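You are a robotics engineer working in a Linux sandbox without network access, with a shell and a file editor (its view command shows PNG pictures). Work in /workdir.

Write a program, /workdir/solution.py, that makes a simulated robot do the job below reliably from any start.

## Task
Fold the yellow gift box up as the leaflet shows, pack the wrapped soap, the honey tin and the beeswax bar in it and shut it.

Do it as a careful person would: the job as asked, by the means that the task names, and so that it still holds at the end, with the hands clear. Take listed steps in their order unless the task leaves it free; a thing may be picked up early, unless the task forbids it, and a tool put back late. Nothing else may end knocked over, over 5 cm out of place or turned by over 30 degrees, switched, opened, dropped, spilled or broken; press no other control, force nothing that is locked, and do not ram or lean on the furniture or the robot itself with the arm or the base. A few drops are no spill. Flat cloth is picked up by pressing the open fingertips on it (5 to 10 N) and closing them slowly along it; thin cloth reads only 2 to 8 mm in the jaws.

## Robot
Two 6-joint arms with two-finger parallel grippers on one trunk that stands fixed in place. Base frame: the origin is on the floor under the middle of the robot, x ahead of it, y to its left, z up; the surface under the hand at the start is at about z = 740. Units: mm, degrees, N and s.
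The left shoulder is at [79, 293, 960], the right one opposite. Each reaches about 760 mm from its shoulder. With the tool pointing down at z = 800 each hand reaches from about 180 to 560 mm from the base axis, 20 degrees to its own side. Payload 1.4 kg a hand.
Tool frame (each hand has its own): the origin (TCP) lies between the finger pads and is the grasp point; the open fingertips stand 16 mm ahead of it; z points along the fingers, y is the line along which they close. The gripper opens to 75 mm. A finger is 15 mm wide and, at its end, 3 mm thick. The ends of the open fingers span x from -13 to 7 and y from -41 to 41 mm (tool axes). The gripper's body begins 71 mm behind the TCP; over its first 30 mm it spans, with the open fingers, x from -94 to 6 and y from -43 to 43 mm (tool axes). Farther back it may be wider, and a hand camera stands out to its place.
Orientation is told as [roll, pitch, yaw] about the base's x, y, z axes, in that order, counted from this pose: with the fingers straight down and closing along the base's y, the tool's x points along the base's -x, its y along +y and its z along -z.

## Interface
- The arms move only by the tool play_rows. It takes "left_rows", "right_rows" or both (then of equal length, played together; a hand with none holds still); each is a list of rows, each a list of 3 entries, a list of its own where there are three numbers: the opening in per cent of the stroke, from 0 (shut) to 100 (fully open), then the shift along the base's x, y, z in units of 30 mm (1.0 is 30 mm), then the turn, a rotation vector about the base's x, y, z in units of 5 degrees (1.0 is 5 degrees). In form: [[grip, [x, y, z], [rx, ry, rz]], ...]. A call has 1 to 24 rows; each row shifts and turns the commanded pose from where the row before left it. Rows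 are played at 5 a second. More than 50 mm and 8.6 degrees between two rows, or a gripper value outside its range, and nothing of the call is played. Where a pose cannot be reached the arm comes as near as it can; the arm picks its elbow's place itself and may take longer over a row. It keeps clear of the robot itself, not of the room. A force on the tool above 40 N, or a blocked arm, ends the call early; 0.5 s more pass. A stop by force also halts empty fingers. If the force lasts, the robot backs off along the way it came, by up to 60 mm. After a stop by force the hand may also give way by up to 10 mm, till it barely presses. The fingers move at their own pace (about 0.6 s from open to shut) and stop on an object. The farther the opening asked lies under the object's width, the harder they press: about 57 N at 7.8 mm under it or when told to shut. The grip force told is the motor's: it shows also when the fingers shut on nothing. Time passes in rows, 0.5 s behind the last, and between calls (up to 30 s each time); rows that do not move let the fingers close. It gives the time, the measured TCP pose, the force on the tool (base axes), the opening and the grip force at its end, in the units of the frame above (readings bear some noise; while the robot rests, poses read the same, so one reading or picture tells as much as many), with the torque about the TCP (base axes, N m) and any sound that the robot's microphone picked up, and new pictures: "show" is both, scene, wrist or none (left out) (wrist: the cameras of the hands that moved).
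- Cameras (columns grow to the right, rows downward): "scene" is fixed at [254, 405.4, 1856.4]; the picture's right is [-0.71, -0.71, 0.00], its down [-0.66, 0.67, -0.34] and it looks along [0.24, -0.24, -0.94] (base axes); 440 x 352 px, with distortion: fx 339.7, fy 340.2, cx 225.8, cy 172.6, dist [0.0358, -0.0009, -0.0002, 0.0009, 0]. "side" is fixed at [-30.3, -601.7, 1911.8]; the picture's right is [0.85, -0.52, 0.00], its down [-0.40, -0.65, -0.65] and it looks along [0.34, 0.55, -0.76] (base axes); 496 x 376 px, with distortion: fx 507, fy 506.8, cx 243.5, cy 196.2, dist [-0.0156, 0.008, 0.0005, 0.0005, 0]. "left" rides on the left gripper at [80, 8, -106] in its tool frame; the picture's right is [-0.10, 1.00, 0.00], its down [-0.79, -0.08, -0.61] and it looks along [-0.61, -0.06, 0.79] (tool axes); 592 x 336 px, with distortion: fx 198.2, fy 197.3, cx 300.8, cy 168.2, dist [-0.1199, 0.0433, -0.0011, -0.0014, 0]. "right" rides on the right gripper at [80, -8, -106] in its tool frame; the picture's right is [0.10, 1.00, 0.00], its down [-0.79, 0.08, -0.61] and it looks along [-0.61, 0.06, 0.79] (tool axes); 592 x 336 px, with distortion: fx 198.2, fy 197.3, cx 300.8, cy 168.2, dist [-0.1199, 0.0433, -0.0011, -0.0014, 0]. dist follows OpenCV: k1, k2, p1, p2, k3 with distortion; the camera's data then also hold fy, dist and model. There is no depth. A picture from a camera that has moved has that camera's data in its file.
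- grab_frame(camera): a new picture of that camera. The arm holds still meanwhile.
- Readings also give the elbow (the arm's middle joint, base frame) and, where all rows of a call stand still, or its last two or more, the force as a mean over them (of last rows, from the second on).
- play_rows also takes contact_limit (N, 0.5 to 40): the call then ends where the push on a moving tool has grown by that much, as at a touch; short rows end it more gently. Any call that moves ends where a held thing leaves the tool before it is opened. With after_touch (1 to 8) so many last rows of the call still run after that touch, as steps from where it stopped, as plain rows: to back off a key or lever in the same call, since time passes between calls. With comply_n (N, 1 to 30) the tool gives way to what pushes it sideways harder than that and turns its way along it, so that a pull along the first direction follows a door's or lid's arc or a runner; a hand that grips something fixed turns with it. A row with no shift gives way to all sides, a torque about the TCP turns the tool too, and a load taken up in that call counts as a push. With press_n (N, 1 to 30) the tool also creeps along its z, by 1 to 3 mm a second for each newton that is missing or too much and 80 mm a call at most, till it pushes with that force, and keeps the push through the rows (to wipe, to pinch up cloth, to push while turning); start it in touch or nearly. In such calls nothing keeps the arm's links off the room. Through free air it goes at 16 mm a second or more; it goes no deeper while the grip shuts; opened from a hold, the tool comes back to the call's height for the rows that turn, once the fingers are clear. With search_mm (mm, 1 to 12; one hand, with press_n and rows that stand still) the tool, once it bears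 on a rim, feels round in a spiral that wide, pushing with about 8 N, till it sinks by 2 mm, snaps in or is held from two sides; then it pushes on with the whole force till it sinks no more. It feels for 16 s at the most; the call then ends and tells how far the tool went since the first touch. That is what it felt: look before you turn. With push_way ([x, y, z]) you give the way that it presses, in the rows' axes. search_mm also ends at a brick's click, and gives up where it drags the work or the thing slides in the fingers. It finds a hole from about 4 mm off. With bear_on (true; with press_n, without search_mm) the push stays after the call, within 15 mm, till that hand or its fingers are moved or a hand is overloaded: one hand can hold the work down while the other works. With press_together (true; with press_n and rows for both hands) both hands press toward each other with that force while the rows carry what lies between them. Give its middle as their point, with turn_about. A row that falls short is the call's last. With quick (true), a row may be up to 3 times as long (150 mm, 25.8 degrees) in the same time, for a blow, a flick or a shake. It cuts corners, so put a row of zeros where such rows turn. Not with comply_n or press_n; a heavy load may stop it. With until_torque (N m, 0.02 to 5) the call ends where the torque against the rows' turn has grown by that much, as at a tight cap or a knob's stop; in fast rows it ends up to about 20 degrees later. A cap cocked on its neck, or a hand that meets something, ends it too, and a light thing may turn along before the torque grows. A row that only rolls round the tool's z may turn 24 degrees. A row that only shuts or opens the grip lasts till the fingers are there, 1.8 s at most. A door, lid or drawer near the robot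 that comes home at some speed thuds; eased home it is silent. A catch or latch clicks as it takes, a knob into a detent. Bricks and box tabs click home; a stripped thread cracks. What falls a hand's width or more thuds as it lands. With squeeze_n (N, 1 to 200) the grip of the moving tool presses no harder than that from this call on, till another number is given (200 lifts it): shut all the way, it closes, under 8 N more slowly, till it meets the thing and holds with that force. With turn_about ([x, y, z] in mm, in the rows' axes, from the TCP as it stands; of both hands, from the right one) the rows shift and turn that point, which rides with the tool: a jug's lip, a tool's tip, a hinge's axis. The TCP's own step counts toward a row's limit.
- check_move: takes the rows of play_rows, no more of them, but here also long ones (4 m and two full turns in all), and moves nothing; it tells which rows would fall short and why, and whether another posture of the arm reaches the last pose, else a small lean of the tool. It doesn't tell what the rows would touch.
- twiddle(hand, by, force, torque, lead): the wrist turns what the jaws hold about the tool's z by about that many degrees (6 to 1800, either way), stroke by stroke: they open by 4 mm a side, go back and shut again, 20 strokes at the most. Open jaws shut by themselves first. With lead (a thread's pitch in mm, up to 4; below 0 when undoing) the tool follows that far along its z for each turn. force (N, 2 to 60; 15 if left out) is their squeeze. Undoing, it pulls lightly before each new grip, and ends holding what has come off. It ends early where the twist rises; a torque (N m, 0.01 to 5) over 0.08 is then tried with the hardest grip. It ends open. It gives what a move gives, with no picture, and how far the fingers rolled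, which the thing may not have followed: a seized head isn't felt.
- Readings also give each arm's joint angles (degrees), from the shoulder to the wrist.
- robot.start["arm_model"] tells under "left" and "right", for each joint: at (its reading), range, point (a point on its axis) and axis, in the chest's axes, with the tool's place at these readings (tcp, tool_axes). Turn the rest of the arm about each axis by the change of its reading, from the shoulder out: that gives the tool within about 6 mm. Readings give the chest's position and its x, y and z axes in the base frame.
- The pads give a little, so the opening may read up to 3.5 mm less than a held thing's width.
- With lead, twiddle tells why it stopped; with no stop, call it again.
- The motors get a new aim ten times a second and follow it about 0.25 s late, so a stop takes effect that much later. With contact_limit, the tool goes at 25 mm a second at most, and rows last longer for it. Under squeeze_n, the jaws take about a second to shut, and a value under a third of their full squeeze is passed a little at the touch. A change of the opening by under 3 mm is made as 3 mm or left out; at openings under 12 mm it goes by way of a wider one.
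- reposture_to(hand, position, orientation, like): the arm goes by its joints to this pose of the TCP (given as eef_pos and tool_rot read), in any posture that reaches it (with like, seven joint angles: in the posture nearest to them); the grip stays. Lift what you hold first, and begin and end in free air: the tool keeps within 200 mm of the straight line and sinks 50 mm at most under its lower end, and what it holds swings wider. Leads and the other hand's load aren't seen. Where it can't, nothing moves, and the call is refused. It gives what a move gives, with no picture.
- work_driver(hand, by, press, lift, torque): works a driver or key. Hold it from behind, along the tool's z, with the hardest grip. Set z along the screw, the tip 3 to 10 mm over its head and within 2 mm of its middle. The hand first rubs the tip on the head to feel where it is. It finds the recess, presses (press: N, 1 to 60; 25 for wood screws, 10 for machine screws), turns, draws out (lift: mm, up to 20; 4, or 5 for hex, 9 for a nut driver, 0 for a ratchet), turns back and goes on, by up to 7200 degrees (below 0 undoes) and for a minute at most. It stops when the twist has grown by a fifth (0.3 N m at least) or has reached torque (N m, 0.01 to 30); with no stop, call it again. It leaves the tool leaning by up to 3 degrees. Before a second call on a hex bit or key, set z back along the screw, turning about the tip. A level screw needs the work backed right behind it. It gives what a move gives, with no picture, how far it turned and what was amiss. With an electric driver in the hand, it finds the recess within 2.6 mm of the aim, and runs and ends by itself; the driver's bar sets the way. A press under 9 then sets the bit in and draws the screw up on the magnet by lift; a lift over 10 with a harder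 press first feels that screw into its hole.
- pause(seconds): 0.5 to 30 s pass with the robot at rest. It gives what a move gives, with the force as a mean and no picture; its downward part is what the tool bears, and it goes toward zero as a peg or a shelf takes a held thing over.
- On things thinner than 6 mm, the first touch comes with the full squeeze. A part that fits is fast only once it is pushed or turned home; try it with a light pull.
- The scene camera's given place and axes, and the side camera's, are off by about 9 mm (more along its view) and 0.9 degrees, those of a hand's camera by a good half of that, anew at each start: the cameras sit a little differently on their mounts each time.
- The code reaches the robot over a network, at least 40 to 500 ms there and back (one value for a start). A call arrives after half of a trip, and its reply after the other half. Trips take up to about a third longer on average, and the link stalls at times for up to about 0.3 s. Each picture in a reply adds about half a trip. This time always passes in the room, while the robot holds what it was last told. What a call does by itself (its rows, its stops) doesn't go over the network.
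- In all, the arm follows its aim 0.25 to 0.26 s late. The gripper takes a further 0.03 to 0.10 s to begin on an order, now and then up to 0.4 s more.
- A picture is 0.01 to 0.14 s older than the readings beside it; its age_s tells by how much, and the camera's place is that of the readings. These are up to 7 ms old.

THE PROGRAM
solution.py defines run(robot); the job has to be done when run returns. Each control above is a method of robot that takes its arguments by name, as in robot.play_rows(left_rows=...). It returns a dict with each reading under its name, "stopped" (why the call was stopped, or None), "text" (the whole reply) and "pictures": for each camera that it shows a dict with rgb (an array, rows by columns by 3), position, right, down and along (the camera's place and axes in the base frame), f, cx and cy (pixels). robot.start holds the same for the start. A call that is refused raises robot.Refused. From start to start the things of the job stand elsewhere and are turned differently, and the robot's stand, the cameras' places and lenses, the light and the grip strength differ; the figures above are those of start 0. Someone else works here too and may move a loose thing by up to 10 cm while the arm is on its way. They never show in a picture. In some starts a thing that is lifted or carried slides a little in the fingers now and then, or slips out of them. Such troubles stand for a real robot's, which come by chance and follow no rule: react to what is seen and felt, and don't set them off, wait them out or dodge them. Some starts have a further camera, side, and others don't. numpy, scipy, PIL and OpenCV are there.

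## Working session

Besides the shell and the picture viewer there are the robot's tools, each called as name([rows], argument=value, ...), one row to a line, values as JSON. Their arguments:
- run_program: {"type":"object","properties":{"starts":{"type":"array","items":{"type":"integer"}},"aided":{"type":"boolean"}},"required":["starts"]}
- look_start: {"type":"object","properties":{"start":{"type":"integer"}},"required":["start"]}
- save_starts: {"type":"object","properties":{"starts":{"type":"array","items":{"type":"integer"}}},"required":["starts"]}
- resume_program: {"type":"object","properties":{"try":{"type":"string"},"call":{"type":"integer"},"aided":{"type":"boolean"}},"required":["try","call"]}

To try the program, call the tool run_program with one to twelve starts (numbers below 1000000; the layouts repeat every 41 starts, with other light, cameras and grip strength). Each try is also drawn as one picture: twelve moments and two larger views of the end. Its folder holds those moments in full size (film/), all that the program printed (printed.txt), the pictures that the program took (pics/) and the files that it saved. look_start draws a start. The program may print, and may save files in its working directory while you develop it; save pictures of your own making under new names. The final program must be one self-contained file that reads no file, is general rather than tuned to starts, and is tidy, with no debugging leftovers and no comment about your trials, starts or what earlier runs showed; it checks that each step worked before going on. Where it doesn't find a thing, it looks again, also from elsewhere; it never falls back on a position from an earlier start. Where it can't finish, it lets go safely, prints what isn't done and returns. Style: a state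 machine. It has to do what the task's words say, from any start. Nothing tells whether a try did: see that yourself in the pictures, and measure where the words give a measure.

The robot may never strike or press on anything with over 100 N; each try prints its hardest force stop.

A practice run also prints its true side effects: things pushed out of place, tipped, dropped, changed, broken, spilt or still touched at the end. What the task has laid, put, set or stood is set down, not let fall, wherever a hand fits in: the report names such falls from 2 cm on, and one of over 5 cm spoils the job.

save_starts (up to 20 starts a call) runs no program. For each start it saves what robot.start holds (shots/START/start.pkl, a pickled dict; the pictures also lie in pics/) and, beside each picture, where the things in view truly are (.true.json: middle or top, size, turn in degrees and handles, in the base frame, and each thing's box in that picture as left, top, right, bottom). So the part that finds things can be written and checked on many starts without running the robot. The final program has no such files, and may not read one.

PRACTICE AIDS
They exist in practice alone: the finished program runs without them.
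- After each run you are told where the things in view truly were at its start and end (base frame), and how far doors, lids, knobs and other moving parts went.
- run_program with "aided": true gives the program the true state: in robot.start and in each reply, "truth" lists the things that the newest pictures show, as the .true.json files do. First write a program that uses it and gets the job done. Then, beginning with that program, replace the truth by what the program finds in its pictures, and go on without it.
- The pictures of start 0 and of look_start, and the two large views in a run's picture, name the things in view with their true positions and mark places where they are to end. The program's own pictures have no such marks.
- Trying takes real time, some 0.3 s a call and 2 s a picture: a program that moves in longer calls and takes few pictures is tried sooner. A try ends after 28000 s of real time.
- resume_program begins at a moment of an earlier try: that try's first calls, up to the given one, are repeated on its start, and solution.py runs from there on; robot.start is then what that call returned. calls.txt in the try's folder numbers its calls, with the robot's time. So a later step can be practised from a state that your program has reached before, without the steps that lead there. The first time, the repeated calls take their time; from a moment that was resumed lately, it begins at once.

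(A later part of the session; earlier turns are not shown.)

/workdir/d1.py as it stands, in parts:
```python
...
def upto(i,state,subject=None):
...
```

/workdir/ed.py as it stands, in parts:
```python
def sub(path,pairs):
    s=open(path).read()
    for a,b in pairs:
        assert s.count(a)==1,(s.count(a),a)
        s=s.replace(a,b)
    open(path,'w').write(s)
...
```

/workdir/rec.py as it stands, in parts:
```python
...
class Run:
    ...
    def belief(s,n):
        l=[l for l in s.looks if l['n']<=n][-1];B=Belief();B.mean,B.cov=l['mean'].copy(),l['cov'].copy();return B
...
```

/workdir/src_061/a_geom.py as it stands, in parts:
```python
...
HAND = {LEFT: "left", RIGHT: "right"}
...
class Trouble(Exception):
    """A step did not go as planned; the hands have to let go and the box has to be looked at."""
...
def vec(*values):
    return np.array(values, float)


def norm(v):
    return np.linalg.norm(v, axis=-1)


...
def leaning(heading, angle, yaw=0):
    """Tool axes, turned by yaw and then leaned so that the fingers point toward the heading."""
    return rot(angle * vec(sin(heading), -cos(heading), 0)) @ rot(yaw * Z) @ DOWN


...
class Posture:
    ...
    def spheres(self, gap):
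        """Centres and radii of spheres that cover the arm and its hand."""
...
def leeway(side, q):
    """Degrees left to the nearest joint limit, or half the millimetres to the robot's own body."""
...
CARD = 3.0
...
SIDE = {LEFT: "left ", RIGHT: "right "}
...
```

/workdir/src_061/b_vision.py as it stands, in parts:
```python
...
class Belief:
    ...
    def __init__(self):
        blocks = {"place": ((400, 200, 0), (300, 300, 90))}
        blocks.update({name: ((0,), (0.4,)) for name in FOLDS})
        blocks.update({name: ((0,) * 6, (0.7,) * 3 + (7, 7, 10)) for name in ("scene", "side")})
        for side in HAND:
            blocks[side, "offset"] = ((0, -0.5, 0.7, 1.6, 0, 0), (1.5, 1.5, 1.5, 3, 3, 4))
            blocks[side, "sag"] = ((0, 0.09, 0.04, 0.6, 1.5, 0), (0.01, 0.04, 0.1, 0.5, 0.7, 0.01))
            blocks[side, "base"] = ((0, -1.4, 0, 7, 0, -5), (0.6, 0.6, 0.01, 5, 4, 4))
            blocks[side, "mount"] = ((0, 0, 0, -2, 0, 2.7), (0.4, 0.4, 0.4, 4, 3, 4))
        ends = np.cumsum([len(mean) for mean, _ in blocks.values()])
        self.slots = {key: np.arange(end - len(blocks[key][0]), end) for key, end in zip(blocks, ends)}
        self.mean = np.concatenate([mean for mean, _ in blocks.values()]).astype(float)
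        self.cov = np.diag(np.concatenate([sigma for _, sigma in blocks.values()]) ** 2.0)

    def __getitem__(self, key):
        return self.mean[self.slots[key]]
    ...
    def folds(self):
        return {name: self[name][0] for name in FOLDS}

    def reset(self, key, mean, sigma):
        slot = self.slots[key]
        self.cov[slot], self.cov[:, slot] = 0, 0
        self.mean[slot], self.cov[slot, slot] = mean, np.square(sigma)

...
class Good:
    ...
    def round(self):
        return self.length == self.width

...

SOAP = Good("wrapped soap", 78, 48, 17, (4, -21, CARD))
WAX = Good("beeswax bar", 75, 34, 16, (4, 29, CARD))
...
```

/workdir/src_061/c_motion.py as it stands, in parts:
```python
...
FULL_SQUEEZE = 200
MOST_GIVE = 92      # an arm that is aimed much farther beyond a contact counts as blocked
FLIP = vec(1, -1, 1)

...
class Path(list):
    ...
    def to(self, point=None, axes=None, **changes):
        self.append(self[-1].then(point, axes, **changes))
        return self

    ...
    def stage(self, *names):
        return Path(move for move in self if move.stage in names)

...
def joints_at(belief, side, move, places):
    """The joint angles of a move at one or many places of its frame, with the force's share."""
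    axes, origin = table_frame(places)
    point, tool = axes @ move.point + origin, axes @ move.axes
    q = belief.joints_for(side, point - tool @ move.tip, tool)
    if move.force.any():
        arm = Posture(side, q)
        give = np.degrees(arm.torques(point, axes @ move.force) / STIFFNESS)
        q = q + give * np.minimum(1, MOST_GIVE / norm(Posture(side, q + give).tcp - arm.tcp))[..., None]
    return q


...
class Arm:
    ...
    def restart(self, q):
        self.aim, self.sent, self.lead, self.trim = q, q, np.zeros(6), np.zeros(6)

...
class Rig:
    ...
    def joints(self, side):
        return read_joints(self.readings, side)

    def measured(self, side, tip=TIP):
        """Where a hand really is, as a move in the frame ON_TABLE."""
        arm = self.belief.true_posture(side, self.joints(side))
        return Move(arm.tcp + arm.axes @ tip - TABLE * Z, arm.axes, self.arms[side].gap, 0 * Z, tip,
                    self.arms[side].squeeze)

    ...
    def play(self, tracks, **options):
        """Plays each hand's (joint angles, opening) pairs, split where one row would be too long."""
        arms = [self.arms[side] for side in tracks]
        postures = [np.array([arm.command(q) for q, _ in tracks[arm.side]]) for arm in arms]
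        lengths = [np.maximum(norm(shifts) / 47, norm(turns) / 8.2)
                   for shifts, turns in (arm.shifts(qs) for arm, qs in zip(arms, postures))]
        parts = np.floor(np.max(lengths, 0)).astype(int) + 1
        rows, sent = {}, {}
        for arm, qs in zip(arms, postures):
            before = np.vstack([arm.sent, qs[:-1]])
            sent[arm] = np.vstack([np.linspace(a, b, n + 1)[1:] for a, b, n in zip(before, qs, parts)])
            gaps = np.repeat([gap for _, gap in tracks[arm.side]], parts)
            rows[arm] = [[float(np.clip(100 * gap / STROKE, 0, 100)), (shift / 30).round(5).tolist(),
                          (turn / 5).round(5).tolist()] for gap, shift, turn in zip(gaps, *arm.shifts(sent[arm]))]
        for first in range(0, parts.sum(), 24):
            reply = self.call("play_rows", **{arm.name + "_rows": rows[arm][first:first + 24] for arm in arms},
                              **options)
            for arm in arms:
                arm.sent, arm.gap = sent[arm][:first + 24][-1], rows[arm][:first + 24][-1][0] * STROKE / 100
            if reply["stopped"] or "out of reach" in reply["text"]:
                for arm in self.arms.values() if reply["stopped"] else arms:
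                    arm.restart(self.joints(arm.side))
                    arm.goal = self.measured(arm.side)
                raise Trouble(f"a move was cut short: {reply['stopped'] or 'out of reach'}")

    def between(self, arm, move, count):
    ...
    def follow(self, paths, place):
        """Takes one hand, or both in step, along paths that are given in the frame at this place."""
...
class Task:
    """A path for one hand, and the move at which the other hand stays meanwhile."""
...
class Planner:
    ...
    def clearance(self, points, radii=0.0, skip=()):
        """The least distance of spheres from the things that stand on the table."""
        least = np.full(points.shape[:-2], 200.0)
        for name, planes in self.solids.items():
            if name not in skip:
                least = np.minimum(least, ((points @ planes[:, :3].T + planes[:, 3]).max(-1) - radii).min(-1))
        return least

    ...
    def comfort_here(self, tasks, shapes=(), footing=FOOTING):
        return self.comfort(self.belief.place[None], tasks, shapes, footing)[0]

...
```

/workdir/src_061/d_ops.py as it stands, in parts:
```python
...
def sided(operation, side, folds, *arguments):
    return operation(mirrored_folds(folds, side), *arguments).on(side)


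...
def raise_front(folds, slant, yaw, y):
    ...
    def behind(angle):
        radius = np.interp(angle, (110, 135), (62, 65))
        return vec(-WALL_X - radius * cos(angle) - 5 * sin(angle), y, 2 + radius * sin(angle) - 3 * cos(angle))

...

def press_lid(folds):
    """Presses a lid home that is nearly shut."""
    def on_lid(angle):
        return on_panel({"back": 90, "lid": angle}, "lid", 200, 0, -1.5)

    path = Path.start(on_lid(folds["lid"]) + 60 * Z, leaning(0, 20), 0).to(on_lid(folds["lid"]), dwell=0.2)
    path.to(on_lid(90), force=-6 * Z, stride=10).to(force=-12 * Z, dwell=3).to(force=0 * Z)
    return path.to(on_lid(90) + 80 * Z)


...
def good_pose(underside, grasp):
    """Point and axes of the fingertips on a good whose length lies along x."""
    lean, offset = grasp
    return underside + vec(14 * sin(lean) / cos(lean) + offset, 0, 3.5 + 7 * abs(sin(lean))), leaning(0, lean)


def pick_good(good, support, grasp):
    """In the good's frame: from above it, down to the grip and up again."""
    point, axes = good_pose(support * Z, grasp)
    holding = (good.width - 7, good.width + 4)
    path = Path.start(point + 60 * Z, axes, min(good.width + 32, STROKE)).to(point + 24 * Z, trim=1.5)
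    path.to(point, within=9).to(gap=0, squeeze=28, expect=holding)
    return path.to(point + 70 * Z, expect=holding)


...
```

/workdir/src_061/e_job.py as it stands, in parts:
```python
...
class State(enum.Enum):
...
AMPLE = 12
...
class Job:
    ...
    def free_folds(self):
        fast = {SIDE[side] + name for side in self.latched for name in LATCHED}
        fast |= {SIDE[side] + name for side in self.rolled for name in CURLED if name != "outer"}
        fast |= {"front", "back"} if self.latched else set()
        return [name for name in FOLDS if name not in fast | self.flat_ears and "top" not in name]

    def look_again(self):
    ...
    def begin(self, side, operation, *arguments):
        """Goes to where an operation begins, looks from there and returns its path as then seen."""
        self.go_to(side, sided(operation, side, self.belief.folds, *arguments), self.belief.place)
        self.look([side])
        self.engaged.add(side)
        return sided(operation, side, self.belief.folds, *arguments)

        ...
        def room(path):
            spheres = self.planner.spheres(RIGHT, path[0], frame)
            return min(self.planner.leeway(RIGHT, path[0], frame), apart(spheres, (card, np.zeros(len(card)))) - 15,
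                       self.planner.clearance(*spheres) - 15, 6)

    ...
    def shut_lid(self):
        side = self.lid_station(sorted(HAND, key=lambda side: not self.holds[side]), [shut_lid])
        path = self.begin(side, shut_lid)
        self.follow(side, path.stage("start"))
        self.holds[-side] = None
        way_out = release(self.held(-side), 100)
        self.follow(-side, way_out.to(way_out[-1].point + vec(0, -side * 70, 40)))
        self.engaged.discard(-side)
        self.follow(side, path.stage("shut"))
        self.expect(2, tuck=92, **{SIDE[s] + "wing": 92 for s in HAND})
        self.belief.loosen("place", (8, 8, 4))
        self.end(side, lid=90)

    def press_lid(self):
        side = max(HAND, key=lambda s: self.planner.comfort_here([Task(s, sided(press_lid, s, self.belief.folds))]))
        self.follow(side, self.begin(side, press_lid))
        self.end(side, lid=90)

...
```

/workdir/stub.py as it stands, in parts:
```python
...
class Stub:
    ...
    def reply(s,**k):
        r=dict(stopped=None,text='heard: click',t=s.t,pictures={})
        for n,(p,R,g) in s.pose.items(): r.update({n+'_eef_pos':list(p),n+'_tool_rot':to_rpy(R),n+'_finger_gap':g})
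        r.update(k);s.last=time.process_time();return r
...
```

```bash
cd /workdir && sed -n 1,224p src/a_geom.py
```

```text
"""Folds the yellow gift box up, packs the soap, the wax and the tin in it and shuts it.

The program is a state machine (class Job, at the end). One hand holds the card while the other
makes a fold; after each fold the cameras measure the box, and the next state follows from that.

Units are mm, degrees, N and s. The box's frame lies on the table under the middle of its floor,
with x toward the lid and y to the left.
"""
import collections
import enum
import functools
import itertools
import math
from dataclasses import dataclass, replace

import cv2
import numpy as np
from scipy.linalg import block_diag
from scipy.spatial import ConvexHull, cKDTree

X, Y, Z = np.eye(3)
LEFT, RIGHT = 1, -1
HAND = {LEFT: "left", RIGHT: "right"}
TABLE = 740.0


class Trouble(Exception):
    """A step did not go as planned; the hands have to let go and the box has to be looked at."""


class Shifted(Exception):
    """A thing is no longer where the step was planned for."""


# ---------------------------------------------------------------------------------- rotations

DOWN = np.diag([-1.0, 1.0, -1.0])


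def vec(*values):
    return np.array(values, float)


def norm(v):
    return np.linalg.norm(v, axis=-1)


def dot(a, b):
    return (a * b).sum(-1)


def cos(degrees):
    return np.cos(np.radians(degrees))


def sin(degrees):
    return np.sin(np.radians(degrees))


def atan2(y, x):
    return np.degrees(np.arctan2(y, x))


def rot(vector):
    return cv2.Rodrigues(np.radians(np.asarray(vector, float)))[0]


def rotvec(axes):
    return np.degrees(cv2.Rodrigues(np.ascontiguousarray(axes))[0].ravel())


def blend(first, second, share):
    return rot(rotvec(second @ first.T) * np.clip(share, 0, 1)) @ first


def from_rpy(rpy):
    return rot(rpy[2] * Z) @ rot(rpy[1] * Y) @ rot(rpy[0] * X) @ DOWN


def leaning(heading, angle, yaw=0):
    """Tool axes, turned by yaw and then leaned so that the fingers point toward the heading."""
    return rot(angle * vec(sin(heading), -cos(heading), 0)) @ rot(yaw * Z) @ DOWN


def slanted(along_x, along_y, yaw):
    """Tool axes with the fingers slanted by these angles toward x and toward y."""
    x, y = np.tan(np.radians([along_x, along_y]))
    return leaning(atan2(y, x), atan2(math.hypot(x, y), 1), yaw)


def table_frame(place):
    """Axes and origin of one or many places (x, y, yaw) on the table."""
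    x, y, yaw = np.moveaxis(np.asarray(place, float), -1, 0)
    c, s, zero = cos(yaw), sin(yaw), 0 * yaw
    axes = np.stack([c, -s, zero, s, c, zero, zero, zero, zero + 1], -1)
    return axes.reshape(*yaw.shape, 3, 3), np.stack([x, y, zero + TABLE], -1)


def placed(place, points):
    """Points of a frame that stands at one or many places, in the base frame."""
    axes, origin = table_frame(place)
    return points @ np.swapaxes(axes, -1, -2) + origin[..., None, :]


def block(place, length, width, height):
    """The corners of a block that stands at a place."""
    return placed(place, np.array(list(itertools.product((-length / 2, length / 2), (-width / 2, width / 2),
                                                         (0, height)))))


# ----------------------------------------------------------------------------------- the arms
# The joints are azimuth, shoulder, elbow, wrist pitch, wrist roll and spin. All functions here
# take any number of postures at once.

UPPER_ARM, FOREARM, WRIST, ELBOW_BEND = 264.0, 252.2, 73.8, 13.76
WRIST_TO_TCP = vec(44, 0, 166.5)
LOWEST, HIGHEST = vec(-140, -88, 25, -88, -88, -118), vec(140, 118, 175, 88, 88, 118)
STIFFNESS = vec(80, 80, 80, 12, 10, 10)
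FRICTION = vec(0.14, 0.34, 0.19, 0.19, 0.19, 0.19)
LINK_MASS = vec(1.47, 0.98, 0.47, 0.4, 0.7)
TIP = vec(0, 0, 16)
EYE, SIGHT = vec(80, 0, -106), vec(-0.42, 0, 0.907)     # a hand's camera, and where it sees past the fingers
STROKE = 75.0

# Spheres round the hand: x, y, z, radius, and how far each moves in y with the opening.
HAND_SPHERES = np.array(
    [(-44, 0, z, 32, 0) for z in (-190, -160, -130, -105)]
    + [(x, y, -82, 27, 0) for x in (-76, -44, -12) for y in (-25, 25)]
    + [(x, 0, -117, 12, 0) for x in (0, 26, 52)] + [(80, y, -115, 22, 0) for y in (-14, 14)]
    + [(x, s * y, z, r, s / 2) for s in (-1, 1)
       for x, y, z, r in ((0, 2, 8, 9), (-6, 4, -12, 13), (-14, 9, -36, 19), (-12, 10, -60, 17),
                          (-46, 10, -60, 17), (-78, 10, -64, 17))], float)

# The robot keeps these spheres round the hand, and two round the wrist, off its deck and arm mounts.
GUARDS, GUARD_RADII = np.array([(-20, 0, -25), (-44, 0, -65), (82, 0, -118)], float), vec(77, 95, 45, 57, 57)


def shoulder_of(side):
    return vec(60, 300 * side, 960)


class Posture:
    """Where an arm's joints, their axes and its tool lie at the joint angles q."""

    def __init__(self, side, q):
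        azimuth, shoulder, elbow, pitch, roll, spin = np.moveaxis(np.asarray(q)[..., None], -2, 0)
        out, across = cos(azimuth) * X + sin(azimuth) * Y, cos(azimuth) * Y - sin(azimuth) * X

        def raised(angle):
            return sin(angle) * out + cos(angle) * Z

        link, roll_axis = raised(shoulder + elbow + pitch), raised(shoulder + elbow + pitch - 90)
        fingers = cos(roll) * link + sin(roll) * across
        sideways = cos(roll) * across - sin(roll) * link
        base = shoulder_of(side) + 0 * out
        upper = base + 20 * out
        middle = upper + UPPER_ARM * raised(shoulder)
        lower = middle + FOREARM * raised(shoulder + elbow - ELBOW_BEND)
        wrist = lower + WRIST * link
        self.points = np.stack([base, upper, middle, lower, wrist, wrist], -2)
        self.hinges = np.stack([Z + 0 * out, across, across, across, roll_axis, -fingers], -2)
        self.axes = np.stack([-cos(spin) * roll_axis - sin(spin) * sideways,
                              cos(spin) * sideways - sin(spin) * roll_axis, fingers], -1)
        self.tcp = wrist + self.axes @ WRIST_TO_TCP

    def torques(self, point, force):
        """Joint torques (N m) of a force that acts at a point."""
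        lever = point[..., None, :] - self.points
        return dot(np.cross(lever, force[..., None, :]), self.hinges) / 1000

    def weight_torques(self):
        p = np.moveaxis(self.points, -2, 0)
        centres = ((p[1] + p[2]) / 2, (p[2] + p[3]) / 2, 0.4 * p[3] + 0.6 * p[4], p[4],
                   p[4] + 70 * self.axes[..., 2])
        return sum(self.torques(centre, -9.81 * mass * Z) * (np.arange(6) <= link + 1)
                   for link, (centre, mass) in enumerate(zip(centres, LINK_MASS)))

    def spheres(self, gap):
        """Centres and radii of spheres that cover the arm and its hand."""
        p = np.moveaxis(self.points, -2, 0)
        motor = p[4] + 65 * self.hinges[..., 4, :]
        links = [(a + share * (b - a), radius)
                 for a, b, radius, count in ((p[1], p[2], 45, 4), (p[2], p[3], 40, 6),
                                             (p[3], p[4], 38, 2), (p[4], motor, 35, 2))
                 for share in np.arange(1, count + 1) / count]
        hand = HAND_SPHERES[:, :3] + np.asarray(gap)[..., None, None] * HAND_SPHERES[:, 4:] * Y
        hand = hand @ np.swapaxes(self.axes, -1, -2) + self.tcp[..., None, :]
        centres = np.concatenate([np.stack([c for c, _ in links], -2), hand], -2)
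        return centres, np.r_[[r for _, r in links], HAND_SPHERES[:, 3]]


def elbow_angles(out, up):
    """Shoulder and elbow angles that put the forearm's end so far out and up."""
    span = np.minimum(np.hypot(out, up), UPPER_ARM + FOREARM)
    corner = (UPPER_ARM ** 2 + span ** 2 - FOREARM ** 2) / (2 * UPPER_ARM * span)
    shoulder = atan2(out, up) - np.degrees(np.arccos(np.clip(corner, -1, 1)))
    forearm = atan2(out - UPPER_ARM * sin(shoulder), up - UPPER_ARM * cos(shoulder))
    return shoulder, forearm - shoulder + ELBOW_BEND


def inverse(side, tcp, axes):
    wrist = tcp - axes @ WRIST_TO_TCP - shoulder_of(side)
    azimuth = atan2(wrist[..., 1], wrist[..., 0])
    out = cos(azimuth)[..., None] * X + sin(azimuth)[..., None] * Y
    fingers, thumb = axes[..., 2], axes[..., 0]
    lean = atan2(-dot(fingers, out), -fingers[..., 2])
    roll = np.degrees(np.arcsin(np.clip(dot(fingers, np.cross(Z, out)), -1, 1)))
    shoulder, elbow = elbow_angles(dot(wrist, out) + WRIST * sin(lean) - 20,
                                   wrist[..., 2] + WRIST * cos(lean))
    unspun = sin(lean)[..., None] * Z - cos(lean)[..., None] * out
    spin = -atan2(dot(np.cross(unspun, thumb), fingers), dot(unspun, thumb))
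    return np.stack([azimuth, shoulder, elbow, lean + 180 - shoulder - elbow, roll, spin], -1)


def leeway(side, q):
    """Degrees left to the nearest joint limit, or half the millimetres to the robot's own body."""
    arm = Posture(side, q)
    hand = GUARDS @ np.swapaxes(arm.axes, -1, -2) + arm.tcp[..., None, :]
    x, y, z = np.moveaxis(np.concatenate([hand, arm.points[..., 3:5, :]], -2), -1, 0)
    deck = norm(np.maximum(np.stack([x - 155, np.abs(y) - 419, np.abs(z - 830) - 13], -1), 0))
    mount = norm(np.maximum(np.stack([np.hypot(x - 58, np.abs(y) - 300) - 51, np.abs(z - 913) - 70], -1), 0))
    room = (np.minimum(deck, mount) - GUARD_RADII).min(-1)
    return np.minimum(np.minimum(q - LOWEST, HIGHEST - q).min(-1), room / 2)
```

```bash
cd /workdir && cat ed.py stub.py all.sh mk.sh d1.py
```

```text
def sub(path,pairs):
    s=open(path).read()
    for a,b in pairs:
        assert s.count(a)==1,(s.count(a),a)
        s=s.replace(a,b)
    open(path,'w').write(s)
def between(path,a,b,new):
    s=open(path).read();i=s.index(a);j=s.index(b,i) if b else len(s)
    open(path,'w').write(s[:i]+new+s[j:])
A,B,C,D,E=['src/%s.py'%n for n in('a_geom','b_vision','c_motion','d_ops','e_job')]
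"""offline stand-in for the robot: python3 stub.py START [START...] [-v]"""
import sys,pickle,json,glob,time,traceback,os
os.environ.setdefault('OMP_NUM_THREADS','1');os.environ.setdefault('OPENBLAS_NUM_THREADS','1')
for f in('a_geom','b_vision','c_motion','d_ops','e_job'): exec(compile(open('src/%s.py'%f).read(),'src/%s.py'%f,'exec'))
cv2.setNumThreads(1)
np.set_printoptions(precision=1,suppress=True,linewidth=200)
V='-v' in sys.argv
def truth(i):
    T={}
    for f in glob.glob('shots/%d/pics/*.true.json'%i):
        for t in json.load(open(f))['things']: T[t['name']]=t
    return T
def to_rpy(R):
    M=R@DOWN.T
    return [atan2(M[2,1],M[2,2]),np.degrees(np.arcsin(-np.clip(M[2,0],-1,1))),atan2(M[1,0],M[0,0])]
class Stub:
    class Refused(Exception): pass
    def __init__(s,i):
        Stub.me=s;s.start=pickle.load(open('shots/%d/start.pkl'%i,'rb'));s.t=0;s.cpu=0;s.calls=0;s.pics=0;s.rows=0;s.last=time.process_time()
        s.pose={n:[vec(*s.start[n+'_eef_pos']),from_rpy(s.start[n+'_tool_rot']),75.] for n in('left','right')}
        s.mount={n:View(n,s.start['pictures'][n],s.start) for n in s.pose};s.worst=99
    def tick(s,dt):
        c=time.process_time()-s.last;s.cpu+=c;s.t+=dt+.3+c;s.calls+=1
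    def reply(s,**k):
        r=dict(stopped=None,text='heard: click',t=s.t,pictures={})
        for n,(p,R,g) in s.pose.items(): r.update({n+'_eef_pos':list(p),n+'_tool_rot':to_rpy(R),n+'_finger_gap':g})
        r.update(k);s.last=time.process_time();return r
    def play_rows(s,left_rows=None,right_rows=None,**k):
        n=len(left_rows or right_rows);assert 1<=n<=24;s.tick(n/5+.5);s.rows+=n
        json.dumps([left_rows,right_rows,k])
        for name,rows in(('left',left_rows),('right',right_rows)):
            for g,d,w in rows or []:
                assert 0<=g<=100 and norm(vec(*d))*30<=50 and norm(vec(*w))*5<=8.6,(g,d,w)
                P=s.pose[name];P[0]=P[0]+30*vec(*d);P[1]=rot(5*vec(*w))@P[1];P[2]=g*.75
                sd=1 if name=='left' else -1;q=inverse(sd,P[0],P[1]);lw=leeway(sd,q);s.worst=min(s.worst,lw)
                if norm(Posture(sd,q).tcp-P[0])>1: print('   !! unreachable',name,P[0])
        return s.reply()
    def pause(s,seconds): assert .5<=seconds<=30;s.tick(seconds);return s.reply()
    def reposture_to(s,**k): json.dumps(k);s.tick(1);return s.reply()
    def grab_frame(s,camera):
        s.tick(.15);s.pics+=1;J=s.job;p=dict(s.start['pictures'][camera])
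        if camera in s.pose:
            P=s.pose[camera];m=s.mount[camera];A=P[1]@m.axes
            p.update(position=list(P[0]+P[1]@m.position),right=list(A[:,0]),down=list(A[:,1]),along=list(A[:,2]))
        elif not J.tries[State.CREASE_FRONT,None]: return s.reply(pictures={camera:p})
        v=View(camera,p,s.reply());m=cv2.GaussianBlur(np.maximum(*[v.silhouette(J.belief.camera(v),[r+k*1.0*np.cross(r[1]-r[0],r[len(r)//2]-r[0])/norm(np.cross(r[1]-r[0],r[len(r)//2]-r[0])+1e-9) for r in J.belief.rims()]) for k in(1,-1)]),(0,0),.7)[...,None]
        p['rgb']=np.uint8(m*vec(215,190,70)+(1-m)*vec(170,125,85))
        return s.reply(pictures={camera:p})
def _gap(self,side):
    g=self.arms[side].goal
    if g is not None and g.expect: return np.mean(g.expect)
    J=Stub.me.job
    return 40 if J.load else self.readings[HAND[side]+'_finger_gap']
Rig.gap=_gap
Rig.verify=lambda s,a:None
def spot_good(good,view,camera,support):
    p=GP.get(good)
    if p is None: return []
    u=view.project(camera,vec(*p[:2],755))
    return [(1,p.copy())] if (u>10).all() and (u<np.flip(view.card.shape)-10).all() else []
_put=Job.put
def put(self,side,path,place):
    _put(self,side,path,place)
    GP[self.good]=None if place is None else place.copy()
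    if place is not None: CARRY.append('shuttle')
Job.put=put
_pick=Job.pick
def pick(self,good,*a):
    self.good=good
    if V: print('        pick',good.name,a)
    _pick(self,good,*a)
Job.pick=pick
_pull=Job.pull
def pull(self,good):
    _pull(self,good);GP[good]=self.spots[good].copy();CARRY.append('pull')
    if V: print('        pull',good.name,GP[good])
Job.pull=pull
_loc=Belief.locate
Belief.locate=lambda self,*a: None if getattr(self,'frozen',0) else _loc(self,*a)
_ns=Job.next_state
def ns(self):
    r=_ns(self);R=Stub.me
    LOG.append('%5.0f cpu%4.0f %-13s %-12s at %s %s'%(R.t,R.cpu,r[0].name,getattr(r[1],'name',r[1]),self.belief.place.round(),{HAND[k][0]:v for k,v in self.holds.items() if v}))
    if V: print(LOG[-1])
    return r
Job.next_state=ns
_carry=Job.carry
def carry(self,side,legs):
    CARRY.append(HAND[side][0]+self.holds[side][0:2]);
    if V: print('        carry',HAND[side],self.holds[side],np.array(legs).round().tolist())
    p0=self.belief.place.copy()
    _carry(self,side,legs)
    if self.holds[side]=='flat':
        self.belief.mean[self.belief.slots['place']]=p0+(legs[-1]-p0)*(.7,.7,.25)
        if abs(legs[-1][2]-p0[2])>1: CARRY[-1]+='R'
Job.carry=carry
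_rec=Job.recover
def rec(self):
    if V: traceback.print_exc(limit=-4)
    _rec(self)
Job.recover=rec
def _sfit(self,views):
    ok=_F(self,views)
    if getattr(self,'frozen',0): self.mean=keep[0]
    return ok
_F=Belief.fit;keep=[0]
def fit(self,views):
    keep[0]=self.mean.copy();return _sfit(self,views)
Belief.fit=fit
_sw=Belief.sweep
def sweep(self,views,name,*a):
    m=self[name];_sw(self,views,name,*a);self.reset(name,m,4)
Belief.sweep=sweep
_sv=Job.survey
def sv(self):
    _sv(self);t=self.T['yellow gift box'];B=self.belief;B.frozen=1
    B.reset('place',vec(*t['centre'][:2],(t['yaw']+180)%180-90),1)
    for n in FOLDS: B.reset(n,0,.4)
    v=View('scene',self.rig.robot.start['pictures']['scene'],self.rig.robot.start);_F(B,[v]);self.note_room([v,View('side',self.rig.robot.start['pictures']['side'],self.rig.robot.start)])
Job.survey=sv
def one(i):
    global GP,LOG,CARRY
    T=truth(i);GP={g:vec(*T[g.name]['centre'][:2],T[g.name]['yaw']) for g in GOODS if g.name in T};LOG=[];CARRY=[]
    R=Stub(i);J=R.job=Job(R);J.T=T;print('== start',i)
    try: J.run()
    except Exception: traceback.print_exc();print(LOG[-1])
    print('   t %.0f cpu %.0f calls %d rows %d pics %d worst leeway %.1f'%(R.t,R.cpu,R.calls,R.rows,R.pics,R.worst),' '.join(CARRY),flush=True)
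    return J
if __name__=='__main__':
    for i in [int(a) for a in sys.argv[1:] if a[0]!='-']: J=one(i)
#!/bin/bash
[ "$1" = show ] || (timeout 570 python3 stub.py $(seq 0 19) > /tmp/s1.txt 2>&1 & timeout 570 python3 stub.py $(seq 20 39) > /tmp/s2.txt 2>&1; wait)
cat /tmp/s1.txt /tmp/s2.txt | python3 -c "
import sys,re
ok=[]
for b in sys.stdin.read().split('== start ')[1:]:
    L=b.splitlines();m=re.search(r't (\d+) cpu (\d+).*leeway (\S+)(.*)',L[-1]);u=list(dict.fromkeys(l[:90] for l in L[1:-1] if 'is folded' not in l))
    if u or not m: print(L[0],u,L[-1][-40:])
    else: ok.append('%s:%s/%d'%(L[0],m[1],len(m[4].split()))+'f'*m[4].count('fl')+'R'*m[4].count('R'))
print(' '.join(ok))"
#!/bin/bash
# ./mk.sh            final build;  ./mk.sh dev "CAP=200"   adds the logging harness
cat src/a_geom.py src/b_vision.py src/c_motion.py src/d_ops.py src/e_job.py > build.py
if [ "$1" = dev ]; then { cat build.py; echo; echo "CAP=1e9;TROUBLES=99;STOP_AT=();EXPERIMENT=None"; echo "$2"; cat dev.py; } > solution.py; else cp build.py solution.py; fi
python3 -m py_compile solution.py && wc -l solution.py
from stub import *
import stub
class Stop(Exception): pass
def upto(i,state,subject=None):
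    T=truth(i);stub.GP={g:vec(*T[g.name]['centre'][:2],T[g.name]['yaw']) for g in GOODS if g.name in T};stub.LOG=[];stub.CARRY=[]
    R=Stub(i);J=R.job=Job(R);J.T=T;o=J.next_state
    def n():
        r=o()
        if r[0] is state and subject in(None,r[1]): raise Stop
        return r
    J.next_state=n
    try: J.run()
    except Stop: pass
    return J
if __name__=='__main__':
  for i in (2,7,10,11,17,19,21,25,30,32,33):
    J=upto(i,State.CREASE_FRONT);P=J.planner;pl=J.belief.place
    print(i,pl,'edge %.0f'%P.table_edge,'board',J.board,[truth(i).get('goods board',{}).get(k) for k in('centre','yaw')],'boxclear %.0f'%P.box_clearance(J.belief.folds,pl[None])[0])
    for way in itertools.product((LEFT,RIGHT),(1,-1)):
        ts=J.front_tasks(*way);print('   ',way,[('%.0f'%min(P.leeway(t.side,m,pl) for m in t.path),'%.0f'%min(P.clearance(*P.spheres(t.side,m,pl)) for m in t.path)) for t in ts],'apart %.0f'%min(apart(P.spheres(ts[2].side,m,pl),P.spheres(-ts[2].side,ts[2].partner,pl)) for m in ts[2].path))
    print('    flat',[(sd,o,'%.0f'%P.comfort_here([Task(sd,sided(grip_flat,sd,{},*o))],footing=FOOTING*.3)) for sd in HAND for o in GRIPS['flat'][1]])
```

```bash
cd /workdir && python - <<'E'
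from ed import *
sub(A,[('''class Shifted(Exception):''','''class Slipped(Trouble):
    """What a hand held has left its fingers."""


class Shifted(Exception):''')])
sub(B,[('''        self.cov = np.diag(np.concatenate([sigma for _, sigma in blocks.values()]) ** 2.0)
''','''        self.cov = np.diag(np.concatenate([sigma for _, sigma in blocks.values()]) ** 2.0)
        self.most_give = 89     # an arm that is aimed much farther beyond a contact counts as blocked
'''),
('(4, -21, CARD))','(8, -21, CARD))')])
sub(C,[('''MOST_GIVE = 92      # an arm that is aimed much farther beyond a contact counts as blocked
''',''),
('np.minimum(1, MOST_GIVE / norm(','np.minimum(1, belief.most_give / norm('),
('''            if reply["stopped"] or "out of reach" in reply["text"]:
                for arm in self.arms.values() if reply["stopped"] else arms:
                    arm.restart(self.joints(arm.side))
                    arm.goal = self.measured(arm.side)
                raise Trouble(f"a move was cut short: {reply['stopped'] or 'out of reach'}")
''','''            if reply["stopped"]:
                self.cut_short(self.arms.values(), reply["stopped"])
            if "out of reach" in reply["text"]:
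                self.cut_short(arms, "out of reach")

    def cut_short(self, arms, reason):
        """The robot has dropped what it was told for these arms, and keeps them where they are."""
        for arm in arms:
            arm.restart(self.joints(arm.side))
            arm.goal = self.measured(arm.side)
        if "blocked" in reason:
            self.belief.most_give = max(self.belief.most_give - 9, 65)
        raise (Slipped if "held thing left" in reason else Trouble)(f"a move was cut short: {reason}")
''')])
sub(D,[('np.interp(angle, (110, 135), (62, 65))','np.interp(angle, (50, 95, 110, 135), (52, 57, 62, 65))'),
('def press_lid(folds):','def press_lid(folds, heading, lean):'),
('''leaning(0, 20), 0).to(on_lid(folds["lid"]), dwell=0.2)
    path.to(on_lid(90)''','''leaning(heading, lean, heading), 0)
    path.to(on_lid(folds["lid"]), dwell=0.2).to(on_lid(90)'''),
('point, axes = good_pose(support * Z, grasp)','point, axes = good_pose(vec(-4, 0, support), grasp)')])
sub(E,[('''        self.follow(side, path.stage("shut"))
''','''        for move in path.stage("shut"):
            try:
                self.follow(side, [move])
            except Slipped:     # the front wall takes the tuck off the finger
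                self.follow(side, [move])
'''),
('''        side = max(HAND, key=lambda s: self.planner.comfort_here([Task(s, sided(press_lid, s, self.belief.folds))]))
        self.follow(side, self.begin(side, press_lid))
''','''        def room(way):
            path = sided(press_lid, way[0], self.belief.folds, *way[1:])
            return min(AMPLE, *(self.planner.leeway(way[0], move, self.belief.place) for move in path),
                       *(self.planner.clearance(*self.planner.spheres(way[0], move, self.belief.place))
                         for move in path))

        side, *way = max(((side, heading, lean) for lean in (20, 35, 50) for heading in (0, -45, 45, -90)
                          for side in HAND), key=room)
        self.follow(side, self.begin(side, press_lid, *way))
'''),
('''        fast |= {"front", "back"} if self.latched else set()
''','''        fast |= {"front", "back"} if self.latched else set()
        fast |= {prefix + "wing" for prefix in SIDE.values() if self.belief[prefix + "wing"][0] > 82}
''')])
E
cat > d24.py <<'E'
from d1 import *
for i in (12,13,30):
    J=upto(i,State.FINISH)
    for pl in ((528,42,39),(589,91,43),(564,126,49),(473,120,50),(420,200,-20)):
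      for lid in (56,80):
        J.belief.reset('place',pl,1);J.belief.reset('lid',lid,1);o=J.begin
        def b(side,op,*a): print(i,pl,lid,side,a,min(J.planner.leeway(side,m,J.belief.place) for m in sided(op,side,J.belief.folds,*a)).round());raise Stop
        J.begin=b
        try: J.press_lid()
        except Stop: pass
    break
E
python d24.py
```

```text
12 (528, 42, 39) 56 -1 (0, 35) 33.0
12 (528, 42, 39) 80 1 (-45, 20) 18.0
12 (589, 91, 43) 56 1 (-45, 35) 32.0
12 (589, 91, 43) 80 1 (-45, 35) 39.0
12 (564, 126, 49) 56 1 (-45, 35) 47.0
12 (564, 126, 49) 80 1 (-45, 20) 19.0
12 (473, 120, 50) 56 1 (0, 20) 15.0
12 (473, 120, 50) 80 1 (0, 20) 20.0
12 (420, 200, -20) 56 1 (0, 20) 39.0
12 (420, 200, -20) 80 1 (0, 20) 39.0
```

```bash
cd /workdir && grep -n "most_give\|Slipped" src/*.py | cut -c1-140 && (python stub.py 4 9 & python stub.py 7 13; wait) && ./mk.sh dev "CAP=950;TROUBLES=4" && rm -rf src_062 && cp -r src src_062
```

```text
src/a_geom.py:31:class Slipped(Trouble):
src/b_vision.py:157:        self.most_give = 89     # an arm that is aimed much farther beyond a contact counts as blocked
src/c_motion.py:73:        q = q + give * np.minimum(1, belief.most_give / norm(Posture(side, q + give).tcp - arm.tcp))[..., None]
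src/c_motion.py:173:            self.belief.most_give = max(self.belief.most_give - 9, 65)
src/c_motion.py:174:        raise (Slipped if "held thing left" in reason else Trouble)(f"a move was cut short: {reason}")
src/e_job.py:885:            except Slipped:     # the front wall takes the tuck off the finger
== start 4
The box is folded, packed and shut.
   t 676 cpu 19 calls 423 rows 1588 pics 126 worst leeway 3.9 lfr lfr rfr rfr lwa lwa rwa
== start 7
The box is folded, packed and shut.
   t 765 cpu 30 calls 460 rows 1837 pics 130 worst leeway 3.8 lfr lfr lfr rfr rfr lwa shuttle shuttle lwa rwa
== start 13
The box is folded, packed and shut.
   t 668 cpu 18 calls 423 rows 1551 pics 126 worst leeway 4.5 lfr lfr lfr rfr lwa lwa rwa
== start 9
The box is folded, packed and shut.
   t 739 cpu 37 calls 448 rows 1728 pics 134 worst leeway 2.9 lfl lfr lfr lfr rfr lwa shuttle lwa rwa
2583 solution.py
```

run_program(starts=[45,47,50,51,55,56,58,59,60,61,63,64], aided=true)

```text
start 45: the program ran to its end; ended at 610 s after 375 calls; force stops 1, the hardest at 40 N; side effects: gift box front is still touched; picture: runs/062_start45/film.png
truly, at the start (base frame, mm): yellow gift box middle [368.0, 257.0, 741.0], turned -105.0 degrees; wrapped soap middle [428.0, -196.0, 756.0], turned 136.0 degrees; yellow gift box inside top [372.0, 256.0, 743.0], turned -105.0 degrees; honey tin middle [546.0, -62.0, 757.0], turned 139.0 degrees; beeswax bar middle [486.0, -130.0, 756.0], turned 143.0 degrees; yellow gift box back wall middle [454.0, 234.0, 741.0], turned to -0.0 degrees (shut 90.0, open 0.0); yellow gift box front wall middle [284.0, 280.0, 741.0], turned to 0.0 degrees (shut 90.0, open 0.0); yellow gift box left outer wall middle [401.0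, 378.0, 741.0], turned to -0.0 degrees (shut 90.0, open 0.0); yellow gift box right outer wall middle [336.0, 137.0, 741.0], turned to -0.0 degrees (shut 90.0, open 0.0); yellow gift box left back ear middle [480.0, 339.0, 741.0], turned to 0.0 degrees (shut 90.0, open 0.0); yellow gift box left front ear middle [313.0, 384.0, 741.0], turned to -0.0 degrees (shut 90.0, open 0.0); yellow gift box right back ear middle [424.0, 131.0, 741.0], turned to 0.0 degrees (shut 90.0, open 0.0); yellow gift box right front ear middle [257.0, 176.0, 741.0], turned to -0.0 degrees (shut 90.0, open 0.0); yellow gift box left wall top middle [412.0, 416.0, 741.0], turned to 0.0 degrees (shut 90.0, open 0.0); yellow gift box right wall top middle [325.0, 98.0, 741.0], turned to 0.0 degrees (shut 90.0, open 0.0); yellow gift box lid middle [537.0, 212.0, 741.0], turned to -0.0 degrees (shut 90.0, open 0.0)
truly, at the end (base frame, mm): yellow gift box middle [487.0, 138.0, 742.0], turned -72.0 degrees; wrapped soap middle [428.0, -196.0, 756.0], turned 136.0 degrees; yellow gift box inside top [491.0, 140.0, 743.0], turned -72.0 degrees; honey tin middle [546.0, -62.0, 757.0], turned 139.0 degrees; beeswax bar middle [486.0, -130.0, 756.0], turned 143.0 degrees; yellow gift box right front ear middle [482.0, 49.0, 779.0], turned to 94.3 degrees (shut 90.0, open 0.0); yellow gift box right inner wall middle [518.0, 43.0, 819.0], turned to 77.1 degrees (shut 90.0, open 0.0); yellow gift box left inner wall middle [424.0, 330.0, 765.0], turned to 0.1 degrees (shut 90.0, open 0.0); yellow gift box front wall middle [435.0, 121.0, 778.0], turned to 84.4 degrees (shut 90.0, open 0.0); yellow gift box left wall top middle [436.0, 293.0, 757.0], turned to 0.0 degrees (shut 90.0, open 0.0);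 yellow gift box right outer wall middle [521.0, 33.0, 771.0], turned to 52.5 degrees (shut 90.0, open 0.0); yellow gift box right wall top middle [528.0, 12.0, 803.0], turned to 28.7 degrees (shut 90.0, open 0.0); yellow gift box left outer wall middle [448.0, 256.0, 749.0], turned to 11.7 degrees (shut 90.0, open 0.0); yellow gift box right back ear middle [564.0, 69.0, 783.0], turned to 76.1 degrees (shut 90.0, open 0.0); yellow gift box left front ear middle [427.0, 214.0, 778.0], turned to 75.1 degrees (shut 90.0, open 0.0); yellow gift box left back ear middle [508.0, 243.0, 783.0], turned to 70.7 degrees (shut 90.0, open 0.0)
truly, parts that move: yellow gift box back wall turns from 90 (shut) to 0 (open) degrees: -0 at the start, -0.5 to 89.4 on the way, 57.1 at the end; yellow gift box front wall turns from 90 (shut) to 0 (open) degrees: 0 at the start, 0 to 143.1 on the way, 84.4 at the end; yellow gift box left outer wall turns from 90 (shut) to 0 (open) degrees: -0 at the start, -0 to 66.9 on the way, 11.7 at the end; yellow gift box right outer wall turns from 90 (shut) to 0 (open) degrees: -0 at the start, -0 to 92.1 on the way, 52.5 at the end; yellow gift box left back ear turns from 90 (shut) to 0 (open) degrees: 0 at the start, 0 to 125.2 on the way, 70.7 at the end; yellow gift box left front ear turns from 90 (shut) to 0 (open) degrees: -0 at the start, -17.7 to 136.4 on the way, 75.1 at the end; yellow gift box right back ear turns from 90 (shut) to 0 (open) degrees: 0 at the start, 0 to 129.4 on the way, 76.1 at the end; yellow gift box right front ear turns from 90 (shut) to 0 (open) degrees: -0 at the start, -17.7 to 162.2 on the way, 94.3 at the end
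Trouble in rolling a side wall in: the tab did not click
Trouble in rolling a side wall in: the tab did not click
Trouble in bending a side flap up: the left fingers are 0.0 mm apart, not 0.8 to 5
Trouble in rolling a side wall in: a move was cut short: stopped in row 2 (right hand): the force on the tool passed its limit at 40 N (the readings are from after the stop); the commanded pose is now the measured one
Trouble in bending a side flap up: the left fingers are 0.0 mm apart, not 0.8 to 5
stopped: too many troubles
t 610 in CREASE_FLAP 1

start 47: the program ran to its end; ended at 540 s after 341 calls; force stops 0; side effects: gift box right side is still touched; gift box right roll is still touched; gift box right inner is still touched; picture: runs/062_start47/film.png
truly, at the start (base frame, mm): yellow gift box middle [388.0, 292.0, 741.0], turned -101.0 degrees; wrapped soap middle [449.0, -232.0, 756.0], turned 124.0 degrees; yellow gift box inside top [392.0, 292.0, 743.0], turned -101.0 degrees; honey tin middle [590.0, -124.0, 757.0], turned 127.0 degrees; beeswax bar middle [519.0, -179.0, 756.0], turned 131.0 degrees; yellow gift box right front ear middle [282.0, 204.0, 741.0], turned to -0.0 degrees (shut 90.0, open 0.0); yellow gift box right wall top middle [355.0, 131.0, 741.0], turned to 0.0 degrees (shut 90.0, open 0.0); yellow gift box right outer wall middle [363.0, 170.0, 741.0], turned to -0.0 degrees (shut 90.0, open 0.0); yellow gift box right inner wall middle [347.0, 93.0, 741.0], turned to 0.0 degrees (shut 90.0, open 0.0); yellow gift box right back ear middle [451.0, 170.0, 741.0], turned to 0.0 degrees (shut 90.0, open 0.0); yellow gift box front wall middle [302.0, 310.0, 741.0], turned to 0.0 degrees (shut 90.0, open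 0.0); yellow gift box back wall middle [474.0, 275.0, 741.0], turned to -0.0 degrees (shut 90.0, open 0.0); yellow gift box right lid wing middle [537.0, 156.0, 741.0], turned to 0.0 degrees (shut 90.0, open 0.0); yellow gift box left front ear middle [325.0, 415.0, 741.0], turned to -0.0 degrees (shut 90.0, open 0.0); yellow gift box lid middle [559.0, 258.0, 741.0], turned to -0.0 degrees (shut 90.0, open 0.0); yellow gift box left outer wall middle [413.0, 415.0, 741.0], turned to -0.0 degrees (shut 90.0, open 0.0)
truly, at the end (base frame, mm): yellow gift box middle [224.0, -363.0, 887.0], turned -83.0 degrees; wrapped soap middle [449.0, -232.0, 756.0], turned 124.0 degrees; yellow gift box inside top [228.0, -364.0, 886.0], turned -83.0 degrees; honey tin middle [590.0, -124.0, 757.0], turned 127.0 degrees; beeswax bar middle [519.0, -179.0, 756.0], turned 131.0 degrees; yellow gift box right inner wall middle [271.0, -399.0, 1020.0], turned to 106.9 degrees (shut 90.0, open 0.0); yellow gift box right wall top middle [259.0, -431.0, 1025.0], turned to -3.5 degrees (shut 90.0, open 0.0); yellow gift box right outer wall middle [245.0, -425.0, 988.0], turned to 34.0 degrees (shut 90.0, open 0.0); yellow gift box right front ear middle [223.0, -380.0, 985.0], turned to 87.5 degrees (shut 90.0, open 0.0); yellow gift box right back ear middle [297.0, -414.0, 958.0], turned to 70.3 degrees (shut 90.0, open 0.0); yellow gift box front wall middle [196.0, -318.0, 927.0], turned to 82.5 degrees (shut 90.0, open 0.0); yellow gift box right lid wing middle [385.0, -401.0, 973.0], turned to 4.0 degrees (shut 90.0, open 0.0); yellow gift box back wall middle [300.0, -368.0, 874.0], turned to 58.4 degrees (shut 90.0, open 0.0); yellow gift box lid middle [378.0, -336.0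, 893.0], turned to -0.9 degrees (shut 90.0, open 0.0); yellow gift box left front ear middle [208.0, -268.0, 851.0], turned to 77.9 degrees (shut 90.0, open 0.0); yellow gift box left back ear middle [281.0, -296.0, 817.0], turned to 72.3 degrees (shut 90.0, open 0.0)
truly, parts that move: yellow gift box right front ear turns from 90 (shut) to 0 (open) degrees: -0 at the start, -8.9 to 149.5 on the way, 87.5 at the end; yellow gift box right wall top turns from 90 (shut) to 0 (open) degrees: 0 at the start, -17.9 to 74.5 on the way, -3.5 at the end; yellow gift box right outer wall turns from 90 (shut) to 0 (open) degrees: -0 at the start, -0 to 91.4 on the way, 34 at the end; yellow gift box right inner wall turns from 90 (shut) to 0 (open) degrees: 0 at the start, -0.6 to 129.9 on the way, 106.9 at the end; yellow gift box right back ear turns from 90 (shut) to 0 (open) degrees: 0 at the start, 0 to 125.9 on the way, 70.3 at the end; yellow gift box front wall turns from 90 (shut) to 0 (open) degrees: 0 at the start, 0 to 139.4 on the way, 82.5 at the end; yellow gift box back wall turns from 90 (shut) to 0 (open) degrees: -0 at the start, -2.2 to 88.5 on the way, 58.4 at the end; yellow gift box right lid wing turns from 90 (shut) to 0 (open) degrees: 0 at the start, -3 to 20.1 on the way, 4 at the end
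Trouble in rolling a side wall in: the tab did not click
Trouble in rolling a side wall in: a move was cut short: stopped in row 8 (right hand): the held thing left the tool; the commanded pose is now the measured one
Trouble in rolling a side wall in: the tab did not click
Trouble in recovering: the box does not look as expected
Trouble in rolling a side wall in: the box does not look as expected
Trouble in recovering: the box does not look as expected
Trouble in recovering: the box does not look as expected
Not done: rolling a side wall in (right) keeps failing. Side walls latched: 0 of 2. Goods not packed: wrapped soap, beeswax bar, honey tin. Lid at -5 of 90 degrees.
t 539 in ROLL_WALL -1

start 50: the program ran to its end; ended at 529 s after 363 calls; force stops 0; side effects: walnut soap is still touched; picture: runs/062_start50/film.png
truly, at the start (base frame, mm): yellow gift box middle [295.0, 354.0, 741.0], turned -98.0 degrees; wrapped soap middle [406.0, -63.0, 756.0], turned -74.0 degrees; yellow gift box inside top [299.0, 353.0, 743.0], turned -98.0 degrees; honey tin middle [237.0, -119.0, 757.0], turned -71.0 degrees; beeswax bar middle [322.0, -91.0, 756.0], turned -67.0 degrees; goods board middle [322.0, -91.0, 744.0], turned -71.0 degrees; yellow gift box right inner wall middle [267.0, 152.0, 741.0], turned to 0.0 degrees (shut 90.0, open 0.0); yellow gift box front wall middle [209.0, 366.0, 741.0], turned to 0.0 degrees (shut 90.0, open 0.0); yellow gift box right outer wall middle [278.0, 230.0, 741.0], turned to -0.0 degrees (shut 90.0, open 0.0); yellow gift box right front ear middle [195.0, 259.0, 741.0], turned to -0.0 degrees (shut 90.0, open 0.0); yellow gift box right wall top middle [273.0, 190.0, 741.0], turned to 0.0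 degrees (shut 90.0, open 0.0); yellow gift box back wall middle [383.0, 342.0, 741.0], turned to -0.0 degrees (shut 90.0, open 0.0); yellow gift box right back ear middle [366.0, 235.0, 741.0], turned to 0.0 degrees (shut 90.0, open 0.0); yellow gift box left front ear middle [225.0, 472.0, 741.0], turned to -0.0 degrees (shut 90.0, open 0.0); yellow gift box left outer wall middle [313.0, 478.0, 741.0], turned to -0.0 degrees (shut 90.0, open 0.0); yellow gift box left back ear middle [396.0, 448.0, 741.0], turned to 0.0 degrees (shut 90.0, open 0.0)
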